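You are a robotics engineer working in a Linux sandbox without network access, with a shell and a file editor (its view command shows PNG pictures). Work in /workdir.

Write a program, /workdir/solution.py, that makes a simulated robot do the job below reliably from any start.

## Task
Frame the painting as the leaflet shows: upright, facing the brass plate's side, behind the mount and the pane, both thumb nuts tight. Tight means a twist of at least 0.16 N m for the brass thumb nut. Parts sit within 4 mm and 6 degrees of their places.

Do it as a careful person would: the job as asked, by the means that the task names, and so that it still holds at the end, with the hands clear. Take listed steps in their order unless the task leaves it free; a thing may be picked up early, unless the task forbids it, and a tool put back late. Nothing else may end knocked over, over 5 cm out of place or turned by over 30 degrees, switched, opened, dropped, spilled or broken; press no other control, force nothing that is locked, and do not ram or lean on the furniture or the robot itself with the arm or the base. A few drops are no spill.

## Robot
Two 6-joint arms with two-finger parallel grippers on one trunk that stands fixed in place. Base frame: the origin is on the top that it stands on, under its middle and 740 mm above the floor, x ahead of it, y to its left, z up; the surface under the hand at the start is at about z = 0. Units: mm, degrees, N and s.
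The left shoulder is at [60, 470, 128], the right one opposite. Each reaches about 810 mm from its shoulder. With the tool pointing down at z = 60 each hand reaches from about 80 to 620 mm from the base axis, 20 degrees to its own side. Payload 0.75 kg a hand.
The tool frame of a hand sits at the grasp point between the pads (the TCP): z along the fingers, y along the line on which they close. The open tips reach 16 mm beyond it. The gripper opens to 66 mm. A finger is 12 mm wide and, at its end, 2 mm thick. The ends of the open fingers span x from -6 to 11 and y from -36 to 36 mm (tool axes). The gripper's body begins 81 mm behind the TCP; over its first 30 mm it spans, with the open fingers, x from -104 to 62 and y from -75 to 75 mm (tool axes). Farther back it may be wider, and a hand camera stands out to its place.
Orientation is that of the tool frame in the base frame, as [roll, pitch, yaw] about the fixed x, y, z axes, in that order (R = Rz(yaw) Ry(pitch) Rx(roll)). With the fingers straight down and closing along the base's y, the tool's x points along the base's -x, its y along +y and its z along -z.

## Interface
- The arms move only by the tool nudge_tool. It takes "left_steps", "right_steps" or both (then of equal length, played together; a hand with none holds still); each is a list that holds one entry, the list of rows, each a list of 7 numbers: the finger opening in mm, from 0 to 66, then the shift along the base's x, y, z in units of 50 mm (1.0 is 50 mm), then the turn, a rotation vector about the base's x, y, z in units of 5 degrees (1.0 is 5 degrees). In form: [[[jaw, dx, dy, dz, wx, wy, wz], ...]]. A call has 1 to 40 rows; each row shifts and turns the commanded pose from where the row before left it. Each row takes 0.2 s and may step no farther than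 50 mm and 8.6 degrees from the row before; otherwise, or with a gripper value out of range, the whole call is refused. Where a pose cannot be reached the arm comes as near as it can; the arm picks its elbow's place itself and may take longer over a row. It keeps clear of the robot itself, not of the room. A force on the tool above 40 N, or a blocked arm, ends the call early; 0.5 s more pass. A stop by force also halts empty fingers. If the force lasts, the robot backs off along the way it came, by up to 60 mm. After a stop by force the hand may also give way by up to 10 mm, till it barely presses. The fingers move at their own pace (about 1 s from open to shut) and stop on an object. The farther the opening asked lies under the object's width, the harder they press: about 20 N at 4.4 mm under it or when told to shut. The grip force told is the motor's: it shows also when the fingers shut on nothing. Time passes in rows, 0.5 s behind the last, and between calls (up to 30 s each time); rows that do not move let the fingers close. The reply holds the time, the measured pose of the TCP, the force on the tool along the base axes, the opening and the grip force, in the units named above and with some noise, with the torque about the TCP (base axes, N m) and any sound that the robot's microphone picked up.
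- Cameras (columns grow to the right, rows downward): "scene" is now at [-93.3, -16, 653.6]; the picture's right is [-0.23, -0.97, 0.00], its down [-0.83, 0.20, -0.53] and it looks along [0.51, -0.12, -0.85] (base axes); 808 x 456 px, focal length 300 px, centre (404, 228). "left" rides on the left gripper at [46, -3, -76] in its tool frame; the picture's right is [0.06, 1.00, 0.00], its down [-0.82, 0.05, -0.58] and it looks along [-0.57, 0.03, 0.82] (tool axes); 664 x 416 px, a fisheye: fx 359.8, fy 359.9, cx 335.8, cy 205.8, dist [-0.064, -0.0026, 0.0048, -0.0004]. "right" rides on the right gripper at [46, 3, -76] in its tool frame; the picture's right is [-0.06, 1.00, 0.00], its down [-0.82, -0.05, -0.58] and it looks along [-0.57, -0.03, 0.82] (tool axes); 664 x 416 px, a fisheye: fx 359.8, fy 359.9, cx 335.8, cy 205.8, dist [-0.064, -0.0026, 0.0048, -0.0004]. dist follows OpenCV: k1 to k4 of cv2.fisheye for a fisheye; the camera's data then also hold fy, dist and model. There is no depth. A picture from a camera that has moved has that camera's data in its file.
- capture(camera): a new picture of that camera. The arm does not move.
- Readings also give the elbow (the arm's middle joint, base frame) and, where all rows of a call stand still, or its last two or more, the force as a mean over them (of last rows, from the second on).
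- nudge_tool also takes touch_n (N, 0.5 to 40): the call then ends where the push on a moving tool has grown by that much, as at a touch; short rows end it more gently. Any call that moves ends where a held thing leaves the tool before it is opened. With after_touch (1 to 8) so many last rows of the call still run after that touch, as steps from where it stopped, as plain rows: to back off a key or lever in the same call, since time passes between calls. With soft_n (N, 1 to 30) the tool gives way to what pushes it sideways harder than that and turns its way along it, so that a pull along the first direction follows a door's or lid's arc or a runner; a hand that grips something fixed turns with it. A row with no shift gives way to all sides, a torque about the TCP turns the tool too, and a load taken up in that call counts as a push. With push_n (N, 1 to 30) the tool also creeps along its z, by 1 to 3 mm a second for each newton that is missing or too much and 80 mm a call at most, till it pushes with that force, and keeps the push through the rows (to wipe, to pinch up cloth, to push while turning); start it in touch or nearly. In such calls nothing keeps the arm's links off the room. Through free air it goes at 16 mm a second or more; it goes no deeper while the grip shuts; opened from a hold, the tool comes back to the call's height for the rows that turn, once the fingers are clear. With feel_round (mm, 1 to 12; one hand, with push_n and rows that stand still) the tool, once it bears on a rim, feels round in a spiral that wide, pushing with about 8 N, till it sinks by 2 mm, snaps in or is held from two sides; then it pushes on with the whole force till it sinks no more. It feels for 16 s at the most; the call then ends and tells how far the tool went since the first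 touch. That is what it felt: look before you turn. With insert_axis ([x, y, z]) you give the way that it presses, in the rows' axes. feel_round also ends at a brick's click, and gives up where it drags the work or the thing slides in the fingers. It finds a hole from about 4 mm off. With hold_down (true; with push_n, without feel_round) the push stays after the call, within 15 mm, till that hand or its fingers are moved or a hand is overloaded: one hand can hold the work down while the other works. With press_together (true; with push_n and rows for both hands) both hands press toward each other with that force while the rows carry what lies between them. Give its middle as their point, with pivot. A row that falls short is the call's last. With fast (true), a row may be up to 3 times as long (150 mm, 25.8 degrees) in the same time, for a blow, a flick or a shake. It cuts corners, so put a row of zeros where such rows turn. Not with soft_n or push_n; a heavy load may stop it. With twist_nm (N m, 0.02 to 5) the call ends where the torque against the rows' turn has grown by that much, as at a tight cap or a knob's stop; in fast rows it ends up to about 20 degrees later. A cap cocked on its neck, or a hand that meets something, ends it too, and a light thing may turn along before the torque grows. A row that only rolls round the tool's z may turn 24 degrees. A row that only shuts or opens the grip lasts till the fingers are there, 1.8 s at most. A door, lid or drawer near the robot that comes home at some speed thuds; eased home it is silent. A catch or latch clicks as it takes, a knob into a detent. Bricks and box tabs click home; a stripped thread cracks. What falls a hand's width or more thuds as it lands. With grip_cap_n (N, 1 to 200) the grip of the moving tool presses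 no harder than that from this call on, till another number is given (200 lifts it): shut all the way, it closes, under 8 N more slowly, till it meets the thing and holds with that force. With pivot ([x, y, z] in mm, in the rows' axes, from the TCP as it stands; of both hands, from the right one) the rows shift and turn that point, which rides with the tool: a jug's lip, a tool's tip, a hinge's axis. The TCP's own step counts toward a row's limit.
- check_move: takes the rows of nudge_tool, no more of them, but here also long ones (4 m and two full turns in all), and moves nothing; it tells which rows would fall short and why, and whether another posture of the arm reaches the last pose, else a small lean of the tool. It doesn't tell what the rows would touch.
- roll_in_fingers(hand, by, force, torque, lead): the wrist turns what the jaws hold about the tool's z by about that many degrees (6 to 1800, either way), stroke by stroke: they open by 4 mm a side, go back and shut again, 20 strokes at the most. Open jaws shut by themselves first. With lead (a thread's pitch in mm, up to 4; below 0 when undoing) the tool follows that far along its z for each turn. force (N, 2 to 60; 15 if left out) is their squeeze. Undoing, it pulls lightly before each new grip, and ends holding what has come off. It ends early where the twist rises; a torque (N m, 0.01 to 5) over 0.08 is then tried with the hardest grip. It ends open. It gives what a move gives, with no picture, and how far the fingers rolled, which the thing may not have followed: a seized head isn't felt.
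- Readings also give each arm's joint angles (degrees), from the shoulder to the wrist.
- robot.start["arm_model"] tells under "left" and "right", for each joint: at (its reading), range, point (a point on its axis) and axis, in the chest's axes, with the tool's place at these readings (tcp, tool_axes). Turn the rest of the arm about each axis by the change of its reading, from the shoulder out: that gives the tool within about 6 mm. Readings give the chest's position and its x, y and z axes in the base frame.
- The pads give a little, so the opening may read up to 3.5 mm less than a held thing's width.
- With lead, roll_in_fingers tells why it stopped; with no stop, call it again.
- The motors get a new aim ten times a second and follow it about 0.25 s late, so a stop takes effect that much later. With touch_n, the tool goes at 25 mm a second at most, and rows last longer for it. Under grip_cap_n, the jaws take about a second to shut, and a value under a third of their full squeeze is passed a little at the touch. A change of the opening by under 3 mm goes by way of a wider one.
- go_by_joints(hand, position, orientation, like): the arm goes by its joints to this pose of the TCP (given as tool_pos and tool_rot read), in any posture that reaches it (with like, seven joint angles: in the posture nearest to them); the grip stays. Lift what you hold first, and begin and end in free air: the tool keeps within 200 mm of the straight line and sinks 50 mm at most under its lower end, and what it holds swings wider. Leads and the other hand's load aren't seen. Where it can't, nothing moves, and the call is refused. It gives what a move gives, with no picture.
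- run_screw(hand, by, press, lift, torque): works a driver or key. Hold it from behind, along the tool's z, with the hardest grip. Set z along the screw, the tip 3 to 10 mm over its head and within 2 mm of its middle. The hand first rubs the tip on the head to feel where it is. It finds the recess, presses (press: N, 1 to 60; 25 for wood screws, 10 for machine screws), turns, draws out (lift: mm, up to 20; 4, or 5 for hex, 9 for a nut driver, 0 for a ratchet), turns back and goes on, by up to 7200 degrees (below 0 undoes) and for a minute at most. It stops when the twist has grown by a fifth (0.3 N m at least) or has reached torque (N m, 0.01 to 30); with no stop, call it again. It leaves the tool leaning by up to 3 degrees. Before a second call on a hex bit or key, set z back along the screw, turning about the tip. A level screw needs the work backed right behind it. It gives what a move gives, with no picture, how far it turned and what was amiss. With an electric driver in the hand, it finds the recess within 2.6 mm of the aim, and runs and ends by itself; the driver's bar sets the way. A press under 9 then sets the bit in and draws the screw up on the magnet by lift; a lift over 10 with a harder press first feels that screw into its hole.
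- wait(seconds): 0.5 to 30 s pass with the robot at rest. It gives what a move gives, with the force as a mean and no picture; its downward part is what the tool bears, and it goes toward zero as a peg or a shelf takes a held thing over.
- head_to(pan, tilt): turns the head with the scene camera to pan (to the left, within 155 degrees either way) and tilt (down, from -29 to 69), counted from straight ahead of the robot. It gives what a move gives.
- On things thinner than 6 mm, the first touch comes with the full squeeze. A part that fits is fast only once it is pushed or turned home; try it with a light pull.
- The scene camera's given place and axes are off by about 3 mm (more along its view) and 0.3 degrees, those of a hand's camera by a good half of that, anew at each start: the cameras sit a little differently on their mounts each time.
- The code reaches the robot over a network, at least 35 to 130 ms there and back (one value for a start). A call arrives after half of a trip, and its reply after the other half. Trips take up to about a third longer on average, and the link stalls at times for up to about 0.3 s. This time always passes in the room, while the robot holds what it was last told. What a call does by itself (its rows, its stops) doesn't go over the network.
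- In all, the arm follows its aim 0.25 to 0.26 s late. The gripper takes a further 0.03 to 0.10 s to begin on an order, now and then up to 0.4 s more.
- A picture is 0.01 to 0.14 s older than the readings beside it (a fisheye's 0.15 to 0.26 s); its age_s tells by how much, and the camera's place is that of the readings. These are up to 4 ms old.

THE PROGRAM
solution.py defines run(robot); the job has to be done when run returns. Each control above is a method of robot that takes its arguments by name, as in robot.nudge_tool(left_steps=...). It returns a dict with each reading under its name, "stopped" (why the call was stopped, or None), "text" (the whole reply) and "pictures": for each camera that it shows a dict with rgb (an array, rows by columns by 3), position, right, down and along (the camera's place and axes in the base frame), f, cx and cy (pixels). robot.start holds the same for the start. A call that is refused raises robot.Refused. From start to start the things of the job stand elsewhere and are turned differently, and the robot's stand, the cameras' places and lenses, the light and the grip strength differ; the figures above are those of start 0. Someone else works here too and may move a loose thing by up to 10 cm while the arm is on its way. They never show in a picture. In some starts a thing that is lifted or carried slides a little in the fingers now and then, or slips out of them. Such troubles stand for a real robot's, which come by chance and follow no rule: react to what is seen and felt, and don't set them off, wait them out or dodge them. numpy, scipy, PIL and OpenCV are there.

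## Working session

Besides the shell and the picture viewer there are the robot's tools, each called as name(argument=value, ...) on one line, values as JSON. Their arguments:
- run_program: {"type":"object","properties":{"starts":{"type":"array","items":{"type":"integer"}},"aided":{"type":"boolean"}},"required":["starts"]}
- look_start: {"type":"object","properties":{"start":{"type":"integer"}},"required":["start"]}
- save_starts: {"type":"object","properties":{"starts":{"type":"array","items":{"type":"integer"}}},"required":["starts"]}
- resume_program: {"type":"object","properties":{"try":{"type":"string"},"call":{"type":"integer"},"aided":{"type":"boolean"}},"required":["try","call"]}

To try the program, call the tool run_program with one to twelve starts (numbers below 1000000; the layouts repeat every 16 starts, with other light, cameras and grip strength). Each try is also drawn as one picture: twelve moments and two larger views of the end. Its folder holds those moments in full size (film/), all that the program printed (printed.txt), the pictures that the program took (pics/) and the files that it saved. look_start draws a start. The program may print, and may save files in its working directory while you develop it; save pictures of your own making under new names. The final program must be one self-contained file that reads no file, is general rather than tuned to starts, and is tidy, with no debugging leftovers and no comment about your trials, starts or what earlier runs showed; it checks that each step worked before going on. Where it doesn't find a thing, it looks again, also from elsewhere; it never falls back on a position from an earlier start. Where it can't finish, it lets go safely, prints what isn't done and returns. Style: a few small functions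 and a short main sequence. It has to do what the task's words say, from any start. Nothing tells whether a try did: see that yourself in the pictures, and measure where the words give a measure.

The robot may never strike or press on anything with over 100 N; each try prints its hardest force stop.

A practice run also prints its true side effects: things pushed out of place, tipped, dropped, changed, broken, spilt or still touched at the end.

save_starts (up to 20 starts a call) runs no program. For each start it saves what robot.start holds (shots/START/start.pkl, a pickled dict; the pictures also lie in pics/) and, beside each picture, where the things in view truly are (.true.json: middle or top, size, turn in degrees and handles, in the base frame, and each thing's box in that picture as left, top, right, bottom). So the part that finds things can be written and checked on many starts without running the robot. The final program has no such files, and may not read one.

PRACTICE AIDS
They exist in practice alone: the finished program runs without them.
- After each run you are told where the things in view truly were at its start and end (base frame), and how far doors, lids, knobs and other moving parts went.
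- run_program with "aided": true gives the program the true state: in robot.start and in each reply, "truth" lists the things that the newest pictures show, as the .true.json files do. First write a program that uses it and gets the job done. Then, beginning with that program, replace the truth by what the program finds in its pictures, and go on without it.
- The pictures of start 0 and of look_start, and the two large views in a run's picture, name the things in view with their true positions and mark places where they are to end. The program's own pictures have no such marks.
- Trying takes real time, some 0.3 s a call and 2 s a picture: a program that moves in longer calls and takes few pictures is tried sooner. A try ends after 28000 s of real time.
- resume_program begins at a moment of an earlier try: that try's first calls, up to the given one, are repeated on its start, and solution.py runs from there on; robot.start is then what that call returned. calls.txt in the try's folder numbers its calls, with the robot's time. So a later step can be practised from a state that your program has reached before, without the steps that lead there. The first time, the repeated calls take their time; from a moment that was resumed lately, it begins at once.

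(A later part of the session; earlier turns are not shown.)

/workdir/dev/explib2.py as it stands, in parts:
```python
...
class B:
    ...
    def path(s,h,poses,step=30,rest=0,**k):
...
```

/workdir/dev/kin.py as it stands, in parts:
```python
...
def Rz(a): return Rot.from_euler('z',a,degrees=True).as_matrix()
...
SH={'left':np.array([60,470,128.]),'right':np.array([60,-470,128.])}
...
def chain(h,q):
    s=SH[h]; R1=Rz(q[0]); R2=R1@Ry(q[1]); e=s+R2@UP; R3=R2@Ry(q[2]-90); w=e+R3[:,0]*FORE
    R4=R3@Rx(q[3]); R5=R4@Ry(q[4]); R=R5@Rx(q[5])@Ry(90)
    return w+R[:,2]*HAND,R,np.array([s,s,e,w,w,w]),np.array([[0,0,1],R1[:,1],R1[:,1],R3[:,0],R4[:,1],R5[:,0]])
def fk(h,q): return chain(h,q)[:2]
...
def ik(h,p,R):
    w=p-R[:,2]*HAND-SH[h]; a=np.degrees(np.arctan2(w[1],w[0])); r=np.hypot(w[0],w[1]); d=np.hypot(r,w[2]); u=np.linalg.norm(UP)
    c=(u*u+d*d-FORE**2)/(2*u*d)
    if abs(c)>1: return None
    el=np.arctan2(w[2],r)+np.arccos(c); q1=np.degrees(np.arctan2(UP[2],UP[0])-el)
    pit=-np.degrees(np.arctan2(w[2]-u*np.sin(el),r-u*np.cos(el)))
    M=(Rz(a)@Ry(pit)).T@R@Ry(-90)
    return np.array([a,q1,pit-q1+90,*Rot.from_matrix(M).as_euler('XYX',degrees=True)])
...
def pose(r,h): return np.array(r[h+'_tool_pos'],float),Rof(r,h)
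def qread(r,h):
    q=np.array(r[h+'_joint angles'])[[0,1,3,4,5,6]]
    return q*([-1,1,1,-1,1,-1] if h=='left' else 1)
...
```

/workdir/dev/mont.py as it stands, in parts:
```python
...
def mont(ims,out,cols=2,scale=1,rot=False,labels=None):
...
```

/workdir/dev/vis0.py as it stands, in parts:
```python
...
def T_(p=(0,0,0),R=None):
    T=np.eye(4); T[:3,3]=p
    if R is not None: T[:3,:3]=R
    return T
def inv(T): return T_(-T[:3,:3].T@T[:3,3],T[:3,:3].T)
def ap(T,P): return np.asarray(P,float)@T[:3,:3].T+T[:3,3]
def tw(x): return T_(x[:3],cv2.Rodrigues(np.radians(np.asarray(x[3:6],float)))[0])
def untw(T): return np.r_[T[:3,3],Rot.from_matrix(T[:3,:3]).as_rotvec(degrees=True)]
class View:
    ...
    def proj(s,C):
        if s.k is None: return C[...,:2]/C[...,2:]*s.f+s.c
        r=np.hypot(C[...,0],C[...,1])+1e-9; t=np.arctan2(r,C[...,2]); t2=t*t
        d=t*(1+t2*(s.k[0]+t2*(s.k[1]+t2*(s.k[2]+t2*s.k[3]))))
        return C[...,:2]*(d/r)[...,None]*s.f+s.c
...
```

View /workdir/pics/a.png

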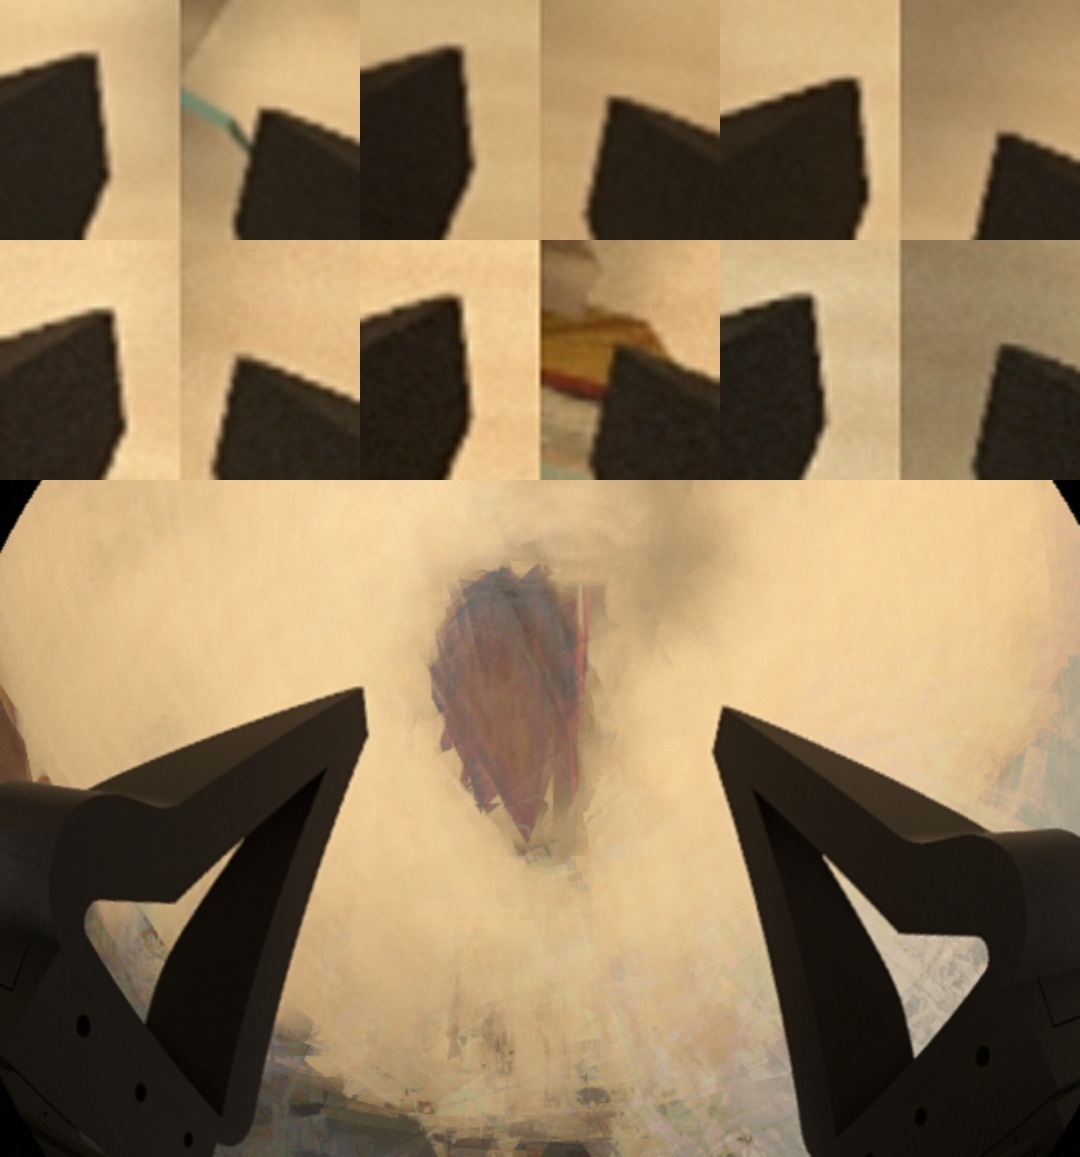

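```bash
cd /workdir; cat >> dev/vis0.py <<'EOF'
class Shape:
    def __init__(s): s.boxes=[]; s.P=[]; s.D=[]; s.rods=[]
    def line(s,a,b,n):
        a,b=np.array(a,float),np.array(b,float); t=(np.arange(n)+1)/(n+1)
        s.P.append(a+t[:,None]*(b-a)); s.D.append(np.tile((b-a)/np.linalg.norm(b-a),(n,1)))
    def ring(s,c,r,n=12):
        a=np.arange(n)*2*np.pi/n; s.P.append(np.array(c)+r*np.c_[np.cos(a),np.sin(a),0*a]); s.D.append(np.c_[-np.sin(a),np.cos(a),0*a])
    def samples(s,eye):
        P,D=list(s.P),list(s.D)
        for x,y,z0,z1,r,n in s.rods:
            v=np.array([x,y])-eye[:2]; v/=np.linalg.norm(v)
            for sg in (1,-1):
                P.append(np.c_[np.full(n,x+sg*r*v[1]),np.full(n,y-sg*r*v[0]),np.linspace(z0,z1,n)]); D.append(np.tile([0,0,1.],(n,1)))
        return np.vstack(P),np.vstack(D)
    def hides(s,P,eye,m=-0.25):
        if not s.boxes: return np.zeros(len(P),bool)
        B=np.array(s.boxes,float); d=(eye-P)[:,None]+1e-9
        a=(B[:,0]-m-P[:,None])/d; b=(B[:,1]+m-P[:,None])/d
        lo=np.minimum(a,b).max(-1); hi=np.maximum(a,b).min(-1)
        return ((lo<hi)&(hi>0)&(lo<1)).any(1)
def normals(v,C,D):
    uv=v.proj(C); t=v.proj(C+D*0.5)-uv; l=np.linalg.norm(t,axis=1,keepdims=True); t=t/(l+1e-9)
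    return uv,np.c_[-t[:,1],t[:,0]]
def profiles(v,uv,n,reach,step=0.5):
    s=np.arange(-reach-step,reach+step*1.5,step); t=np.c_[n[:,1],-n[:,0]]
    X=(uv[:,None,None]+n[:,None,None]*s[None,None,:,None]+t[:,None,None]*np.array([-1.3,0,1.3])[None,:,None,None]).astype(np.float32)
    I=cv2.remap(v.im,X.reshape(len(uv),-1,2),None,cv2.INTER_CUBIC,borderMode=cv2.BORDER_REPLICATE).reshape(len(uv),3,-1,3).mean(1)
    g=(I[:,2:]-I[:,:-2])/(2*step); return s[1:-1],np.linalg.norm(g,axis=-1),I[:,1:-1].mean(-1)
def match(v,uv,n,sig):
    s,g,lum=profiles(v,uv,n,np.ceil(2.5*sig+1))
    pk=(g[:,1:-1]>g[:,:-2])&(g[:,1:-1]>=g[:,2:]); st=g[:,1:-1]/(g[:,1:-1]+4+0.05*lum[:,1:-1])
    sc=pk*st**2*np.exp(-s[1:-1]**2/(2*sig*sig)); j=sc.argmax(1); i=np.arange(len(uv))
    a,b,c=g[i,j],g[i,j+1],g[i,j+2]
    return s[j+1]+0.25*np.clip((a-c)/(a-2*b+c-1e-9),-1,1),st[i,j]*(sc[i,j]>0.02)
def coarse(v,uv,n,reach):
    im=cv2.GaussianBlur(np.log(v.im+20),(0,0),1.5); gx=cv2.Sobel(im,-1,1,0)/8; gy=cv2.Sobel(im,-1,0,1)/8
    o=np.mgrid[-reach:reach+1:2,-reach:reach+1:2].reshape(2,-1).T; best=(-1,)
    c=uv.mean(0)
    for a in (-4,-2,0,2,4):
      for sc in (0.97,1,1.03):
        M=Rz(a)[:2,:2]; X=((uv-c)@M.T*sc+c+o[:,None]).astype(np.float32)
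        g=np.linalg.norm(cv2.remap(gx,X,None,0)*n[:,0,None]+cv2.remap(gy,X,None,0)*n[:,1,None],axis=-1); s=(g/(g+.1)).mean(1); j=s.argmax()
        if s[j]>best[0]: best=(s[j],X[j])
    return best[1]
def gn(f,x,it=3,eps=1e-3):
    for _ in range(it):
        r=f(x); J=np.array([(f(x+e*eps)-r)/eps for e in np.eye(len(x))]).T; x=x-np.linalg.lstsq(J,r,rcond=None)[0]
    return x
def draw(v,pts,scale=1,crop=None,col=(0,255,0),im=None):
    x0,y0,x1,y1=crop or (0,0,v.rgb.shape[1],v.rgb.shape[0])
    if im is None: im=cv2.resize((255*(v.rgb[y0:y1,x0:x1,::-1]/255.)**.7).astype(np.uint8),None,fx=scale,fy=scale,interpolation=cv2.INTER_CUBIC)
    for u in pts:
        x,y=np.round((u-[x0,y0]+.5)*scale-.5).astype(int)
        if 0<=x<im.shape[1] and 0<=y<im.shape[0]: im[y:y+1+(scale>1.5),x:x+1+(scale>1.5)]=col
    return im
EOF
cat > dev/cal1.py <<'EOF'
import sys,pickle; sys.path.insert(0,'dev')
from vis0 import *; from mont import *
np.set_printoptions(suppress=True,linewidth=200,precision=2)
def plinth(d):
    hs,hr,hl,wr,lr,wi,ry,rr,ws=d
    s=Shape(); s.boxes=[((-ws,-118,0),(ws,118,hs)),((-wr,-lr,hs),(wr,lr,hr)),((wi,-lr,hr),(wr,lr,hl-2)),((-wr,-lr,hr),(-wi,lr,hl-2)),((wr-1,-lr,hr),(wr,lr,hl)),((-wr,-lr,hr),(1-wr,lr,hl))]
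    for a in (1,-1):
        for z in (0,hs):
            s.line((a*ws,-118,z),(a*ws,118,z),24); s.line((-ws,a*118,z),(ws,a*118,z),12)
        for z in (hs,hl): s.line((a*wr,-lr,z),(a*wr,lr,z),20)
        for z in (hs,hr): s.line((-wi,a*lr,z),(wi,a*lr,z),6)
        for b in (1,-1):
            s.line((a*(ws-.3),b*117.7,0),(a*(ws-.3),b*117.7,hs),2); s.line((a*wr,b*lr,hs),(a*wr,b*lr,hl),3)
        s.rods.append((0,a*ry,40,150,rr,14)); s.boxes.append(((-2,a*ry-2,hr),(2,a*ry+2,166)))
    return s
MASK={}
for h in ('left','right'):
    m=(cv2.imread(f'pics/fing_{h}.png').max(-1)<75).astype(np.uint8); m[:230,240:420]=0; MASK[h]=cv2.dilate(m,np.ones((15,15),np.uint8))
def vis(v,sh,T):
    P,D=sh.samples(T[:3,3]); Ti=inv(T); uv,n=normals(v,ap(Ti,P),D@Ti[:3,:3].T)
    ok=~sh.hides(P,T[:3,3])&(uv>4).all(1)&(uv<np.array(v.rgb.shape[1::-1])-5).all(1)
    if v.h in MASK: u=uv[ok].astype(int); ok[ok]=MASK[v.h][u[:,1],u[:,0]]==0
    return P,uv,n,ok
def fitcam(v,sh,T,sigs=(4,3,2,1.5,1,1),big=50):
    T0=T
    if big:
        P,uv,n,ok=vis(v,sh,T); X=coarse(v,uv[ok],n[ok],big)
        T=T0@tw(gn(lambda x:np.r_[(v.proj(ap(inv(T0@tw(x)),P[ok]))-X).ravel()/20,x/[8,8,8,4,4,4]],np.zeros(6)))
    for sig in sigs:
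        P,uv,n,ok=vis(v,sh,T); d,w=match(v,uv[ok],n[ok],sig); X=uv[ok]+n[ok]*d[:,None]; r=d
        for _ in range(3):
            ww=w/np.sqrt(1+(r/(0.5*sig))**2)/sig
            f=lambda x:np.r_[((v.proj(ap(inv(T@tw(x)),P[ok]))-X)*n[ok]).sum(1)*ww,untw(inv(T0)@T@tw(x))/[15,15,15,5,5,5]]
            T=T@tw(gn(f,np.zeros(6),1)); r=((v.proj(ap(inv(T),P[ok]))-X)*n[ok]).sum(1)
    v.m=(ok,X,n[ok],ww); v.q=np.mean((abs(r)<.7)&(w>.3)); return T
def bundle(V,mk,d,rounds=4):
    for _ in range(rounds):
        A=np.eye(len(d))*1e-2; b=np.zeros(len(d)); sh=mk(d); shs=[mk(d+e*1e-3) for e in np.eye(len(d))]
        for v in V:
            v.Tt=fitcam(v,sh,v.Tt,(1.5,1),0); ok,X,n,w=v.m
            if v.q<.35: continue
            f=lambda s,x:((v.proj(ap(inv(v.Tt@tw(x)),s.samples(v.Tt[:3,3])[0][ok]))-X)*n).sum(1)*w
            r=f(sh,np.zeros(6)); Jx=np.array([(f(sh,e*1e-3)-r)/1e-3 for e in np.eye(6)]).T; Jd=np.array([(f(s,np.zeros(6))-r)/1e-3 for s in shs]).T
            Jd-=Jx@np.linalg.lstsq(Jx,Jd,rcond=None)[0]; A+=Jd.T@Jd; b-=Jd.T@r
        d=d+np.linalg.solve(A,b); print(d,np.mean([v.q for v in V]))
    return d
def load(run,lo=0,hi=9999):
    L=pickle.load(open(f'runs/{run}/log.pkl','rb')); V=[]
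    for i,(n,k,r,c) in enumerate(L):
        if 'left_tool_pos' in r: last=r
        if n=='capture' and lo<=i<=hi:
            v=View(r['pictures'][k['camera']]); v.h=k['camera']; v.r=last; v.i=i; v.cmd=c; V.append(v)
    return V
if __name__=='__main__':
    V=[v for v in load('004_start3',0,126) if v.i not in (64,66,120,122)]; O=T_((280,0,0))
    d=np.array([16,30,35,22,99,18,86,3,43.]); sh=plinth(d)
    for v in V: v.Tt=fitcam(v,sh,inv(O)@v.T,big=50 if v.h!='scene' else 6)
    d=bundle([v for v in V if v.h!='scene'],plinth,d,6)
    for v in V:
        if v.h=='scene': continue
        Tr=T_(*pose(v.r,v.h)); Tt=O@v.Tt@inv(v.T)@Tr
        print(v.i,v.h,round(v.q,2),Tt[:3,3]-Tr[:3,3],untw(Tt@inv(Tr))[3:],'dq',ik(v.h,Tt[:3,3],Tt[:3,:3])-qread(v.r,v.h) if ik(v.h,Tt[:3,3],Tt[:3,:3]) is not None else None,qread(v.r,v.h).round(0))
    pickle.dump([(v.i,v.h,v.q,v.T,O@v.Tt,{k:x for k,x in v.r.items() if k!='pictures'},v.cmd) for v in V],open('dev/cal1.pkl','wb'))
    sh=plinth(d); ims=[]
    for v in V[8::12]+V[-1:]:
        P,uv,n,ok=vis(v,sh,v.Tt); ims.append(draw(v,uv[ok],1.6,(170,0,500,330)))
    mont(ims,'pics/a.png',3)
EOF
time python3 dev/cal1.py
```

```text
[18.49 32.45 37.39 21.99 99.05 18.   86.31  2.74 42.93] 0.7349057545201123
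[19.26 33.24 38.08 22.01 99.09 17.88 86.44  2.62 42.87] 0.8124616617003304
[19.53 33.54 38.35 22.02 99.1  17.88 86.48  2.58 42.84] 0.8283771752914253
[19.64 33.64 38.45 22.03 99.1  17.88 86.49  2.56 42.83] 0.8357007869650401
[19.79 33.74 38.6  22.03 99.1  17.88 86.5   2.55 42.81] 0.8410676268324451
[19.84 33.77 38.64 22.03 99.1  17.88 86.5   2.55 42.81] 0.8415668267074438
14 left 0.95 [7.31 8.78 0.25] [ 2.25 -3.05 -0.32] dq [-0.31 -0.56  0.65  3.73  0.03  0.56] [-55.   7.  74.  -2.  98.  28.]
16 left 0.87 [7.33 5.16 1.16] [ 3.22 -2.33 -0.65] dq [-0.57  1.05 -2.1   3.97  1.85  0.34] [-46.  21.  62.  -8.  97.  76.]
18 left 0.88 [ 7.98  8.37 -2.32] [ 2.65 -2.49 -0.77] dq [-0.07  0.06 -0.09  3.53  0.43  0.91] [-50.   5.  79. -10.  91.  51.]
20 left 0.85 [5.71 5.64 2.28] [ 1.7  -3.98 -0.3 ] dq [-1.04 -0.45  0.33  4.4   0.31  0.13] [-70.   9.  70.   1.  96. -18.]
23 left 0.84 [7.61 4.61 1.78] [ 2.41 -2.65 -0.06] dq [-0.45  0.77 -1.58  3.52  1.29  0.35] [-55.  25.  52.  -2. 104.  70.]
25 left 0.85 [ 6.07  8.33 -1.77] [ 2.79 -3.19 -1.62] dq [-0.58 -0.16  0.16  4.06  0.43  0.63] [-54. -13. 108.  -9.  71.  28.]
27 left 0.8 [7.29 6.29 1.2 ] [ 3.06 -2.37 -0.29] dq [-0.44  0.81 -1.64  3.82  1.55  0.43] [-47.  15.  63.  -9. 100.  66.]
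29 left 0.92 [7.33 7.45 1.33] [ 1.92 -3.19 -0.4 ] dq [-0.35 -0.63  0.78  3.72 -0.21  0.51] [-59.  16.  66.   1. 101.  32.]
32 left 0.86 [5.46 5.11 3.1 ] [ 1.9  -3.88 -0.65] dq [-1.02 -0.27 -0.03  4.25  0.72  0.11] [-69.  16.  68.   1.  94. -15.]
34 left 0.79 [7.29 5.93 2.4 ] [ 3.15 -2.47 -0.41] dq [-0.52  0.82 -1.75  3.97  1.64  0.43] [-47.  16.  64.  -5. 100.  63.]
36 left 0.87 [7.19 5.33 1.33] [ 3.26 -2.35 -0.56] dq [-0.64  1.08 -2.27  3.93  1.98  0.28] [-46.  20.  61.  -9.  98.  73.]
38 left 0.92 [ 7.63  7.31 -0.36] [ 2.34 -2.9  -0.89] dq [-0.36 -0.11  0.15  3.7   0.24  0.62] [-55.  12.  74.  -5.  91.  45.]
41 left 0.88 [5.19 2.7  4.84] [ 1.85 -2.69  0.8 ] dq [-0.52  1.66 -3.73  3.72  2.37  0.49] [-63.  39.  29.  10. 118.  64.]
43 left 0.8 [2.31 2.86 3.69] [ 2.12 -3.69  0.34] dq [-1.3   0.58 -1.77  4.47  1.78 -0.13] [-68.  33.  38.  -2. 113. -42.]
45 left 0.8 [3.94 4.2  2.4 ] [ 1.85 -3.75  0.31] dq [-1.   -0.36  0.22  4.41  0.16  0.03] [-65.  29.  43.   1. 118.   9.]
47 left 0.9 [ 6.65  8.11 -3.66] [ 2.74 -2.51 -1.48] dq [-0.24  0.1   0.14  3.57  0.46  0.96] [-50.   2.  90. -12.  78.  45.]
50 left 0.85 [3.65 3.12 4.71] [ 0.97 -4.59 -1.01] dq [-1.63 -0.48  0.48  4.88  0.59 -0.65] [-82.   2.  90.  15.  75. -50.]
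52 left 0.83 [6.19 5.62 1.93] [ 2.15 -3.55 -0.48] dq [-0.81 -0.14 -0.16  4.21  0.52  0.13] [-62.  15.  67.  -1.  96.  15.]
54 left 0.81 [ 7.72  7.5  -0.14] [ 3.02 -2.53 -0.75] dq [-0.3   0.43 -0.78  3.77  1.03  0.75] [-49.   6.  77.  -8.  93.  47.]
56 left 0.84 [2.28 1.78 2.52] [ 2.29 -3.61  0.39] dq [-1.26  1.51 -3.48  4.32  2.71 -0.43] [-67.  38.  33.  -8. 117. -42.]
59 left 0.88 [7.61 4.36 2.17] [ 2.12 -2.69 -0.04] dq [-0.32  0.62 -1.3   3.51  1.08  0.53] [-59.  29.  48.   1. 107.  55.]
61 left 0.8 [3.93 3.69 2.83] [ 2.09 -3.62  0.03] dq [-1.05  0.16 -0.94  4.46  1.14  0.09] [-65.  29.  45.  -4. 116. -20.]
70 right 0.88 [ 2.13 -0.3  -5.48] [-2.61 -3.35 -2.94] dq [ 2.36 -0.12  0.84 -5.25 -1.56  5.49] [ 49.   0.  92.  11.  78. -43.]
72 right 0.86 [-0.05  7.53  2.45] [ 1.39 -5.12 -2.7 ] dq [ 2.58  0.81 -0.42 -5.75 -0.7   5.65] [ 83.  10.  77. -14.  85.  62.]
74 right 0.77 [-0.57  6.8  -2.17] [-0.68 -4.86 -5.18] dq [ 2.21  1.61 -2.43 -5.33  0.29  5.26] [ 74.  32.  34.   2. 116.  55.]
76 right 0.91 [ 1.65  1.27 -6.12] [-2.04 -3.86 -3.44] dq [ 1.92 -0.23  1.31 -4.72 -1.98  4.98] [ 55.  16.  69.   8.  92. -45.]
79 right 0.84 [1.22 5.61 0.05] [-0.11 -5.11 -3.64] dq [ 2.4   0.67 -0.54 -5.43 -0.59  5.37] [75. 19. 63. -4. 95. 50.]
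81 right 0.74 [ 2.53  1.09 -6.97] [-1.89 -3.59 -4.24] dq [ 1.74 -0.55  1.95 -4.36 -2.33  4.88] [ 53.  20.  57.   6. 101. -52.]
83 right 0.83 [ 1.24  5.63 -1.17] [-1.11 -5.02 -3.81] dq [ 2.39  0.72 -0.86 -5.33 -0.56  5.39] [68. 22. 59.  0. 98. 20.]
85 right 0.8 [-0.44  6.32 -3.16] [-1.69 -5.38 -4.52] dq [ 2.24  1.43 -1.97 -5.11  0.04  5.34] [ 67.  38.  35.   2. 114.  12.]
88 right 0.87 [ 1.46  1.73 -6.01] [-1.68 -3.99 -4.46] dq [ 1.89 -0.75  2.28 -4.64 -2.52  4.99] [ 56.  23.  51.   5. 105. -43.]
90 right 0.95 [ 0.39  4.16 -4.37] [-1.64 -4.79 -3.87] dq [ 2.42  0.07  0.67 -5.26 -1.67  5.45] [ 60.  23.  58.   3.  98. -36.]
92 right 0.85 [ 2.13  1.3  -3.14] [-1.79 -3.78 -2.44] dq [ 2.57 -0.01  0.46 -5.57 -1.44  5.65] [ 57.  -5. 100.   7.  72. -22.]
94 right 0.89 [ 2.54 -0.45 -6.85] [-2.52 -3.06 -3.18] dq [ 1.91 -0.18  1.05 -4.64 -1.76  4.86] [ 49.   4.  83.  12.  84. -49.]
97 right 0.81 [ 0.84  3.86 -3.67] [-1.36 -5.24 -4.22] dq [ 2.46 -0.27  1.15 -5.3  -1.89  5.43] [ 62.  21.  55.   1. 107.  -4.]
99 right 0.77 [-0.98  6.84 -2.67] [-1.75 -5.65 -4.68] dq [ 2.48  1.3  -1.65 -5.23 -0.07  5.39] [ 64.  33.  37.  -2. 121. -17.]
101 right 0.86 [-0.05  3.94 -3.56] [-1.8  -4.44 -4.52] dq [ 2.    0.15  0.51 -4.75 -1.18  5.19] [ 59.  36.  37.   1. 109. -63.]
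103 right 0.82 [1.75 6.61 0.44] [ 0.45 -5.2  -3.38] dq [ 2.55  0.82 -0.57 -5.59 -0.81  5.62] [79.  6. 77. -6. 92. 47.]
106 right 0.78 [ 1.29  2.24 -4.61] [-2.23 -3.94 -4.66] dq [ 1.99 -0.35  1.48 -4.68 -1.77  5.26] [ 52.  25.  47.   4. 108. -65.]
108 right 0.88 [ 0.44 -0.08 -6.35] [-0.61 -4.79 -4.57] dq [ 1.84 -2.13  4.84 -4.35 -4.28  5.3 ] [ 60.  25.  47.  -0. 111. -42.]
110 right 0.86 [ 0.93  1.07 -2.99] [-4.34 -3.43 -3.31] dq [ 2.26  0.22 -0.45 -5.36 -0.4   5.22] [ 42.  22.  64.  14.  95. -80.]
112 right 0.82 [ 0.95  3.41 -2.9 ] [-1.74 -4.69 -4.03] dq [ 2.06  0.1   0.67 -4.68 -1.24  5.29] [ 58.  29.  48.  -3. 106. -61.]
115 right 0.75 [ 0.7   6.41 -3.64] [-1.72 -5.43 -4.5 ] dq [ 2.27  1.22 -1.63 -5.24 -0.2   5.38] [ 69.  28.  46.   6. 113.  50.]
117 right 0.81 [ 0.81  4.97 -3.19] [-1.06 -5.6  -3.92] dq [ 2.34  0.44 -0.25 -5.44 -1.04  5.26] [ 70.  26.  53.   3. 106.  42.]
125 right 0.75 [-4.07 -0.21 -5.3 ] [-2.9  -1.9  -0.11] dq [ 2.37  0.1   0.1  -5.71 -1.01  5.63] [ 47.   4. 119.  28.  43. -61.]
real	0m16.900s
user	0m16.720s
sys	0m1.580s
```

View /workdir/pics/a.png

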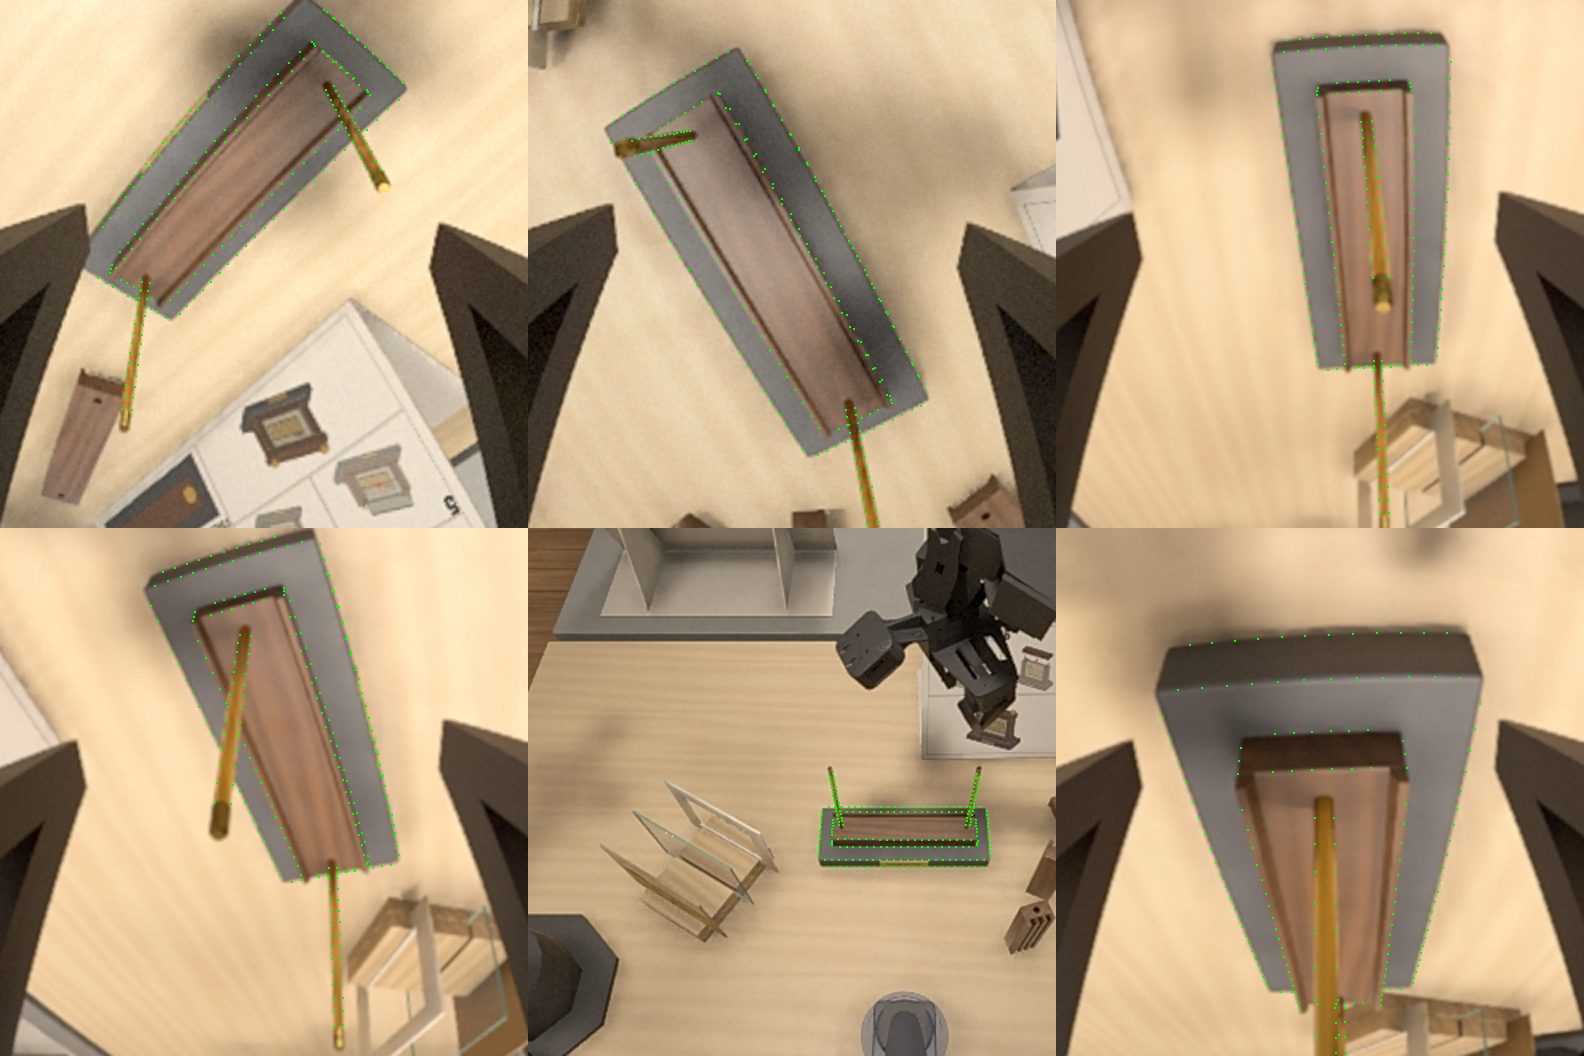

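```bash
cd /workdir; cat > dev/cal2.py <<'EOF'
import sys,pickle; sys.path.insert(0,'dev')
from vis0 import *
from scipy.optimize import least_squares
np.set_printoptions(suppress=True,linewidth=200,precision=2)
D=pickle.load(open('dev/cal1.pkl','rb'))
def grav(h,q):
    p,R,P,A=chain(h,q); 
    ms=[(0.8,(P[1]+P[2])/2,1),(0.8,(P[2]+P[3])/2,2),(0.9,P[3]+R[:,2]*90+R[:,0]*5,5)]
    t=np.zeros(6)
    for m,c,last in ms:
        for j in range(last+1): t[j]+=A[j]@np.cross(c-P[j],[0,0,-9.81*m])/1000
    return t
for d in D:
    if d[1]=='scene': print('scene',d[4][:3,3]-d[3][:3,3],untw(d[4]@inv(d[3]))[3:], ap(d[3]@inv(d[4]),[280,0,50])-[280,0,50])
for h in ('left','right'):
    S=[d for d in D if d[1]==h]
    Q=[ik(h,*pose(d[5],h)) for d in S]; Qr=[qread(d[5],h) for d in S]; G=[grav(h,q) for q in Q]
    E=[ik(h,*d[6][h])-q for d,q in zip(S,Q)]; E=np.array(E); E-=(E.max(0)+E.min(0))/2
    dirs=np.sign(np.diff(np.array(Q),axis=0,prepend=[Q[0]]))
    M=[inv(T_(*pose(d[5],h)))@d[3] for d in S]
    print(h,'mount spread',np.std([untw(inv(M[0])@m) for m in M],0))
    for name,use in (('offs',[0]),('offs+mount',[0,1]),('+grav',[0,1,2]),('+backlash',[0,1,2,3]),('+base',[0,1,2,4]),('all',[0,1,2,3,4])):
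        def res(x,show=False):
            X=np.zeros((5,6)); X[use]=x.reshape(-1,6); out=[]
            for d,q,g,m,s in zip(S,Q,G,M,dirs):
                T=T_(SH[h])@tw(X[4])@T_(-SH[h])@T_(*fk(h,q+X[0]+X[2]*g+X[3]*s))@m@tw(X[1])
                O=T_((280,0,70)); e=untw(inv(O)@T@inv(d[4])@O); out.append(e)
            if show: return np.array(out),X
            return np.r_[(np.array(out)/[.3,.3,.5,.15,.15,.15]).ravel(),(X/np.array([[5]*6,[2,2,2,.3,.3,.3],[1]*6,[.3]*6,[2,2,2,.5,.5,.5]])).ravel()]
        r=least_squares(res,np.zeros(6*len(use)),loss='soft_l1'); e,X=res(r.x,True)
        print(name,'rms',np.sqrt((e**2).mean(0)),'med',np.median(abs(e),0)); print('    ',X[use].round(2).tolist())
EOF
python3 dev/cal2.py
```

```text
scene [-4.32  2.31 -3.18] [-0.09  0.09 -0.11] [ 5.23 -0.61  3.74]
scene [-5.81  1.7  -3.92] [-0.12 -0.09 -0.09] [4.92 0.16 3.31]
scene [-5.58  2.71 -3.18] [-0.03 -0.02 -0.13] [ 5.34 -1.58  3.07]
scene [-3.54  2.26 -1.6 ] [-0.06  0.2  -0.13] [ 5.72 -0.83  2.88]
scene [-4.88  2.78 -3.38] [-0.12 -0.02 -0.15] [ 4.72 -0.57  3.27]
scene [-5.92  3.39 -3.66] [-0.17 -0.1  -0.15] [ 4.9  -0.63  2.99]
scene [-4.42  2.99 -3.11] [-0.12  0.02 -0.17] [ 4.64 -0.58  3.24]
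scene [-4.46  2.76 -3.15] [-0.12  0.02 -0.14] [ 4.65 -0.58  3.27]
scene [-4.57  2.59 -3.19] [-0.11  0.01 -0.13] [ 4.65 -0.55  3.24]
scene [-4.56  2.39 -3.05] [-0.1   0.01 -0.12] [ 4.65 -0.55  3.1 ]
scene [-4.74  2.92 -3.17] [-0.13 -0.   -0.16] [ 4.72 -0.57  3.15]
scene [-4.43  3.14 -3.02] [-0.15  0.02 -0.15] [ 4.64 -0.62  3.15]
scene [-4.71  2.7  -3.34] [-0.11 -0.01 -0.15] [ 4.64 -0.57  3.29]
scene [-5.22  2.41 -3.61] [-0.07 -0.05 -0.17] [ 4.72 -0.59  3.28]
scene [-4.65  2.74 -3.18] [-0.12  0.   -0.14] [ 4.7  -0.56  3.21]
left mount spread [0.45 0.17 0.2  0.08 0.05 0.05]
offs rms [1.22 0.94 1.02 0.25 0.4  0.13] med [0.79 0.61 0.67 0.18 0.4  0.12]
     [[-0.81, -0.27, 0.07, 4.15, 0.43, 0.18]]
offs+mount rms [0.37 0.42 1.11 0.2  0.16 0.09] med [0.24 0.27 0.84 0.14 0.08 0.06]
     [[-1.13, 0.44, -0.1, 4.3, 0.38, -0.02], [2.05, -0.11, -5.39, -0.43, -0.07, -0.08]]
+grav rms [0.25 0.38 0.71 0.23 0.18 0.07] med [0.12 0.24 0.58 0.16 0.08 0.05]
     [[-1.14, 1.16, -0.12, 4.32, 0.58, -0.03], [1.92, -0.72, -5.09, -0.46, -0.06, -0.08], [0.0, -0.09, -0.07, -0.49, 0.4, 0.01]]
+backlash rms [0.22 0.35 0.63 0.23 0.17 0.07] med [0.1  0.27 0.49 0.19 0.06 0.05]
     [[-1.13, 0.99, -1.11, 4.31, 0.73, -0.01], [1.84, -1.04, -4.7, -0.48, -0.05, -0.07], [0.0, -0.05, 0.14, -0.21, 0.47, 0.01], [0.0, -0.03, 0.04, 0.01, 0.02, 0.0]]
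+base rms [0.19 0.3  0.8  0.17 0.14 0.07] med [0.1  0.18 0.48 0.11 0.1  0.04]
     [[-1.26, 0.35, 0.65, 4.55, 0.79, -0.12], [0.87, -0.87, -6.09, -0.51, 0.13, 0.06], [0.0, -0.05, -0.23, -0.23, 0.38, 0.0], [1.16, -2.25, -1.98, 0.04, 0.54, -0.01]]
all rms [0.16 0.31 0.68 0.19 0.14 0.07] med [0.07 0.18 0.5  0.1  0.08 0.04]
     [[-1.21, 0.33, -0.06, 4.52, 0.89, -0.07], [0.97, -0.79, -5.99, -0.52, 0.11, 0.06], [0.0, -0.04, -0.09, -0.19, 0.39, 0.0], [0.01, -0.03, 0.02, 0.01, 0.01, -0.0], [0.76, -1.92, -2.16, 0.07, 0.51, -0.01]]
right mount spread [0.61 0.49 0.44 0.06 0.06 0.06]
offs rms [0.75 0.86 1.14 0.35 0.26 0.14] med [0.67 0.75 0.72 0.19 0.19 0.15]
     [[2.29, 0.23, 0.25, -5.22, -1.18, 5.17]]
offs+mount rms [0.29 0.36 1.09 0.31 0.2  0.07] med [0.23 0.18 0.83 0.18 0.13 0.05]
     [[2.09, 0.59, -0.04, -5.15, -0.97, 5.11], [1.66, -0.06, -1.26, -0.3, -0.0, -0.01]]
+grav rms [0.27 0.34 1.12 0.3  0.2  0.07] med [0.22 0.16 0.79 0.16 0.14 0.05]
     [[2.08, 0.51, -0.54, -5.14, -0.93, 5.1], [1.69, -0.31, -1.0, -0.32, -0.0, -0.02], [0.0, 0.01, 0.12, 0.27, 0.03, 0.02]]
+backlash rms [0.25 0.3  1.12 0.31 0.18 0.08] med [0.17 0.15 0.63 0.14 0.12 0.05]
     [[2.08, 0.56, -0.57, -5.14, -0.95, 5.1], [1.72, -0.23, -0.8, -0.28, -0.01, -0.02], [-0.0, -0.0, 0.14, 0.46, 0.06, 0.03], [0.03, 0.04, 0.05, 0.05, 0.06, 0.02]]
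+base rms [0.28 0.31 1.06 0.31 0.17 0.06] med [0.17 0.13 0.65 0.15 0.14 0.04]
     [[1.72, 0.7, -1.22, -5.24, -0.84, 4.73], [1.1, 1.04, -2.52, -0.37, -0.01, -0.03], [-0.0, -0.02, 0.21, -0.26, -0.29, 0.02], [-3.84, 0.47, -1.92, -0.19, 0.22, 0.02]]
all rms [0.25 0.27 1.07 0.31 0.16 0.07] med [0.21 0.15 0.47 0.13 0.09 0.05]
     [[1.79, 0.69, -1.19, -5.23, -0.83, 4.81], [1.31, 0.96, -2.33, -0.34, -0.03, -0.04], [0.0, -0.02, 0.21, -0.0, -0.24, 0.03], [0.02, 0.04, 0.06, 0.05, 0.05, 0.01], [-3.08, 0.41, -2.03, -0.16, 0.22, 0.02]]
```

```bash
cd /workdir; cat > dev/cal3.py <<'EOF'
import sys,pickle; sys.path.insert(0,'dev')
from cal1 import *
from scipy.optimize import least_squares
def grav(h,q):
    p,R,P,A=chain(h,q); 
    ms=[(0.8,(P[1]+P[2])/2,1),(0.8,(P[2]+P[3])/2,2),(0.9,P[3]+R[:,2]*90+R[:,0]*5,5)]
    t=np.zeros(6)
    for m,c,last in ms:
        for j in range(last+1): t[j]+=A[j]@np.cross(c-P[j],[0,0,-9.81*m])/1000
    return t
D={d[0]:d for d in pickle.load(open('dev/cal1.pkl','rb'))}
V=[v for v in load('004_start3',0,126) if v.i in D]; O=T_((280,0,0))
sh=plinth([20,34,38.8,22,99,18,86.5,2.5,42.85])
st=pickle.load(open('runs/004_start3/log.pkl','rb'))[0][2]
for h in ('left','right'):
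    S=[v for v in V if v.h==h]; M=inv(T_(*pose(st,h)))@View(st['pictures'][h]).T
    print([np.round(untw(inv(M)@inv(T_(*pose(v.r,h)))@v.T)[:3],1).tolist() for v in S[:12]])
    for v in S:
        v.Tt=fitcam(v,sh,inv(O)@D[v.i][4],(1.5,1,1),0); v.P=sh.samples(v.Tt[:3,3])[0][v.m[0]]
        T=v.T@inv(M); v.qq=ik(h,T[:3,3],T[:3,:3]); v.g=grav(h,v.qq); v.f0=v.f.copy(); v.c0=v.c.copy(); v.k0=v.k.copy()
    dirs=np.sign(np.diff(np.array([v.qq for v in S]),axis=0,prepend=[S[0].qq]))
    def rr(v,T): ok,X,n,w=v.m; return ((v.proj(ap(inv(T),v.P))-X)*n).sum(1)*w
    print(h,'free',sum((rr(v,v.Tt)**2).sum() for v in S),sum(len(v.P) for v in S))
    for name,use in (('offs+mount',[0,1]),('+intr',[0,1,5]),('+grav',[0,1,2]),('+backlash',[0,1,3]),('+base',[0,1,4]),('all',[0,1,2,3,4,5])):
        def res(x,show=False):
            X=np.zeros((6,6)); X[use]=x.reshape(-1,6); out=[]
            for v,s in zip(S,dirs):
                T=T_(SH[h])@tw(X[4])@T_(-SH[h])@T_(*fk(h,v.qq+X[0]+X[2]*v.g+X[3]*s))@M@tw(X[1])
                v.f=v.f0*(1+X[5,0]/100+np.array([0,X[5,4]/100])); v.c=v.c0+X[5,1:3]; v.k=v.k0+[X[5,3]/100,0,0,0]
                out.append(rr(v,inv(O)@T))
            if show: return np.concatenate(out),X
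            return np.r_[np.concatenate(out)/.4,(X/np.array([[5]*6,[2,2,2,.3,.3,.3],[1]*6,[.3]*6,[2,2,2,.5,.5,.5],[1,2,2,1,.3,1]])).ravel()]
        x=gn(res,np.zeros(6*len(use)),4); e,X=res(x,True)
        print(name,(e**2).sum(),X[use].round(2).tolist())
EOF
python3 dev/cal3.py
```

```text
[[0.9, 0.6, 0.6], [1.4, 0.3, 0.2], [1.0, 0.2, 0.4], [0.6, 0.0, 0.3], [1.3, 0.2, 0.3], [0.8, 0.2, 0.4], [1.3, 0.2, 0.4], [1.1, 0.5, 0.3], [0.4, 0.1, 0.6], [1.4, 0.3, 0.5], [1.3, 0.1, 0.2], [1.1, 0.3, 0.5]]
left free 197.10841805110712 4929
offs+mount 601.3863086585895 [[-1.29, 0.35, 0.01, 4.46, 0.33, -0.12], [2.58, -0.19, -5.37, -0.48, -0.11, -0.14]]
+intr 580.4713873941519 [[-1.31, 0.35, 0.01, 4.48, 0.35, -0.01], [2.33, -0.93, -2.39, -0.9, -0.28, -0.25], [-0.91, -1.71, 1.86, 0.62, -0.07, 0.0]]
+grav 410.75703310878464 [[-1.27, 1.26, -0.26, 4.45, 0.73, -0.12], [1.98, -0.45, -5.85, -0.54, -0.03, -0.07], [-0.0, -0.08, -0.08, -0.52, 0.46, 0.06]]
+backlash 513.4479196027695 [[-1.25, 0.47, -0.1, 4.44, 0.41, -0.08], [2.28, 0.27, -5.81, -0.45, -0.07, -0.1], [0.0, -0.01, 0.02, 0.03, -0.0, -0.02]]
+base 340.3283439763619 [[-1.44, -0.06, -0.18, 4.59, 1.02, -0.29], [0.4, -1.17, -6.57, -0.59, 0.18, 0.12], [3.0, -3.06, -3.05, -0.08, 0.58, -0.01]]
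all 300.39060360371917 [[-1.25, -0.31, 0.83, 4.56, 0.9, -0.18], [1.02, -0.13, -7.69, -0.67, 0.24, 0.14], [-0.0, -0.05, -0.31, -0.86, 0.24, -0.05], [0.01, -0.01, 0.02, 0.0, 0.0, 0.01], [1.01, -2.11, -2.28, 0.91, 0.93, -0.01], [-0.07, 0.82, -0.48, 0.45, -0.19, 0.0]]
[[-0.8, 1.3, 1.7], [-0.0, 0.4, 0.4], [0.1, 0.5, 0.4], [-1.1, 1.4, 1.5], [0.2, 0.9, 1.0], [-1.1, 1.7, 1.2], [-0.1, 1.1, 1.0], [-0.3, 1.3, 0.5], [-1.1, 1.7, 1.5], [-0.9, 1.3, 1.1], [-0.5, 1.3, 1.4], [-1.0, 1.3, 1.8]]
right free 186.54371091538087 4720
offs+mount 468.3295842522833 [[1.96, 0.52, -0.01, -5.07, -0.98, 4.94], [1.9, 1.03, -1.31, -0.11, -0.02, -0.03]]
+intr 463.54016913811245 [[1.96, 0.52, -0.0, -5.07, -0.99, 4.98], [1.78, 1.36, -2.27, -0.17, -0.07, -0.07], [0.39, -0.53, 0.69, -0.29, -0.03, 0.0]]
+grav 453.93570637215964 [[1.98, 0.54, -0.38, -5.1, -1.01, 4.97], [1.89, 0.95, -1.29, -0.14, -0.01, -0.03], [0.0, -0.0, 0.11, 0.05, -0.29, 0.54]]
+backlash 456.2178598176212 [[1.97, 0.51, 0.02, -5.08, -1.0, 4.96], [1.92, 1.2, -1.39, -0.1, -0.02, -0.03], [0.02, 0.0, 0.01, 0.03, 0.01, 0.02]]
+base 395.60600755981005 [[1.72, 0.53, -0.08, -5.09, -1.03, 4.73], [0.72, 1.4, -1.35, -0.13, 0.11, 0.08], [-2.82, 0.37, -0.29, -0.17, -0.23, 0.02]]
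all 364.55892653153273 [[1.67, 0.8, -0.55, -5.15, -0.98, 4.62], [0.76, 1.8, -1.8, -0.15, 0.17, 0.12], [0.0, -0.04, 0.05, -0.28, 0.03, 0.31], [0.02, 0.02, 0.02, 0.03, 0.01, 0.02], [-3.98, -0.32, 0.25, -0.44, -0.05, 0.02], [0.15, 0.74, -0.1, -0.1, -0.16, 0.0]]
```

```bash
cd /workdir; python3 -c "
import sys,pickle; sys.path.insert(0,'dev')
from cal1 import *
V=load('004_start3')
for h in ('left','right'):
    S=[v for v in V if v.h==h]
    A=np.vstack([np.c_[pose(v.r,h)[1],np.eye(3)] for v in S]); b=np.concatenate([v.T[:3,3]-pose(v.r,h)[0] for v in S])
    x=np.linalg.lstsq(A,b,rcond=None)[0]; print(h,x,(A@x-b).std(),abs(A@x-b).max())
    Rm=Rot.from_matrix([pose(v.r,h)[1].T@v.T[:3,:3] for v in S]); np.set_printoptions(precision=4); print(Rm.mean().as_matrix().T,(Rm*Rm.mean().inv()).as_rotvec(degrees=True).std(0), Rm.mean().as_euler('ZXZ',degrees=True))
"
sed -i 's/T=v.T@inv(M); v.qq/T=T_(*pose(v.r,h)); v.qq/; s/^    print(\[np.round(untw.*$/    M[:3,3]=[46.2,-2.8 if h=="left" else 2.8,-76.1]/' dev/cal3.py; python3 dev/cal3.py
```

```text
left [ 46.55  -2.74 -75.96   0.14  -0.81   0.17] 0.15655497985402753 0.40980014594767056
[[ 0.0593  0.9982 -0.0019]
 [-0.8173  0.0474 -0.5742]
 [-0.5731  0.0356  0.8187]] [0.047  0.0822 0.0524] [ -93.5574   35.0462 -179.806 ]
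right [ 46.45     2.7512 -75.9428  -0.5755   1.3617   0.2309] 0.17182020930178912 0.5712095999739617
[[-0.0596  0.9982  0.0011]
 [-0.8159 -0.0481 -0.5761]
 [-0.575  -0.0353  0.8174]] [0.0859 0.0762 0.0428] [-86.492   35.1787 179.8909]
left free 197.10841805110712 4929
offs+mount 737.9976192396854 [[-1.34, 0.29, 0.07, 4.57, 0.23, -0.12], [2.79, 0.2, -4.96, -0.24, -0.19, -0.2]]
+intr 705.4478278422926 [[-1.35, 0.26, 0.1, 4.58, 0.22, 0.02], [2.45, -1.12, -0.28, -0.95, -0.42, -0.35], [-1.38, -2.14, 3.1, 0.18, 0.11, 0.0]]
+grav 500.8049909345442 [[-1.31, 1.34, -0.06, 4.56, 0.52, -0.12], [2.05, 0.43, -6.41, -0.35, -0.1, -0.12], [0.0, -0.09, -0.09, -0.83, 0.14, 0.21]]
+backlash 604.9782561839675 [[-1.29, 0.44, -0.09, 4.53, 0.34, -0.07], [2.39, 0.6, -5.46, -0.24, -0.15, -0.16], [-0.0, -0.02, 0.03, 0.03, 0.0, -0.07]]
+base 374.0253147988866 [[-1.49, -0.07, -0.06, 4.71, 0.9, -0.31], [0.33, -1.25, -6.13, -0.4, 0.14, 0.09], [3.25, -3.53, -1.96, -0.11, 0.59, -0.01]]
all 346.16444748169283 [[-1.42, -0.36, 1.42, 4.69, 0.8, -0.34], [0.72, -1.34, -5.79, -0.53, 0.25, 0.16], [0.0, -0.02, -0.38, -0.31, 0.46, 0.26], [0.01, -0.01, 0.01, -0.01, 0.01, -0.01], [2.57, -3.28, -0.94, 0.45, 0.79, -0.01], [-0.14, 1.21, -0.03, 0.07, -0.12, 0.0]]
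right free 186.54371091538087 4720
offs+mount 454.86026907350583 [[2.1, 0.37, 0.15, -5.14, -1.26, 5.0], [1.91, 1.94, -0.71, 0.16, -0.06, -0.06]]
+intr 448.8279039715282 [[2.1, 0.35, 0.18, -5.13, -1.28, 5.01], [1.89, 2.13, -0.9, -0.47, -0.06, -0.06], [0.05, -0.04, 4.12, -0.08, 0.16, 0.0]]
+grav 429.4530267119593 [[2.13, 0.61, -0.5, -5.17, -1.22, 5.04], [2.03, 1.68, -0.94, 0.08, -0.08, -0.08], [-0.0, -0.02, 0.15, -0.13, -0.25, 0.2]]
+backlash 445.91079630936684 [[2.1, 0.4, 0.14, -5.14, -1.26, 5.0], [1.99, 2.08, -0.89, 0.17, -0.07, -0.07], [0.01, -0.01, 0.0, 0.02, 0.0, 0.02]]
+base 349.60329111969054 [[1.69, 0.38, 0.05, -5.14, -1.1, 4.65], [0.58, 1.65, -1.38, 0.04, 0.06, 0.05], [-3.44, 2.37, -1.3, -0.13, -0.32, 0.02]]
all 316.9467485665179 [[1.59, 0.58, -0.36, -5.16, -1.0, 4.47], [0.61, 2.22, -2.52, -0.27, 0.15, 0.11], [0.0, -0.01, 0.07, -0.03, -0.21, 0.07], [0.0, -0.0, 0.01, 0.02, -0.01, 0.01], [-4.42, 2.77, -2.15, -0.12, -0.3, 0.02], [0.12, 0.95, 1.83, 0.3, -0.14, 0.0]]
```

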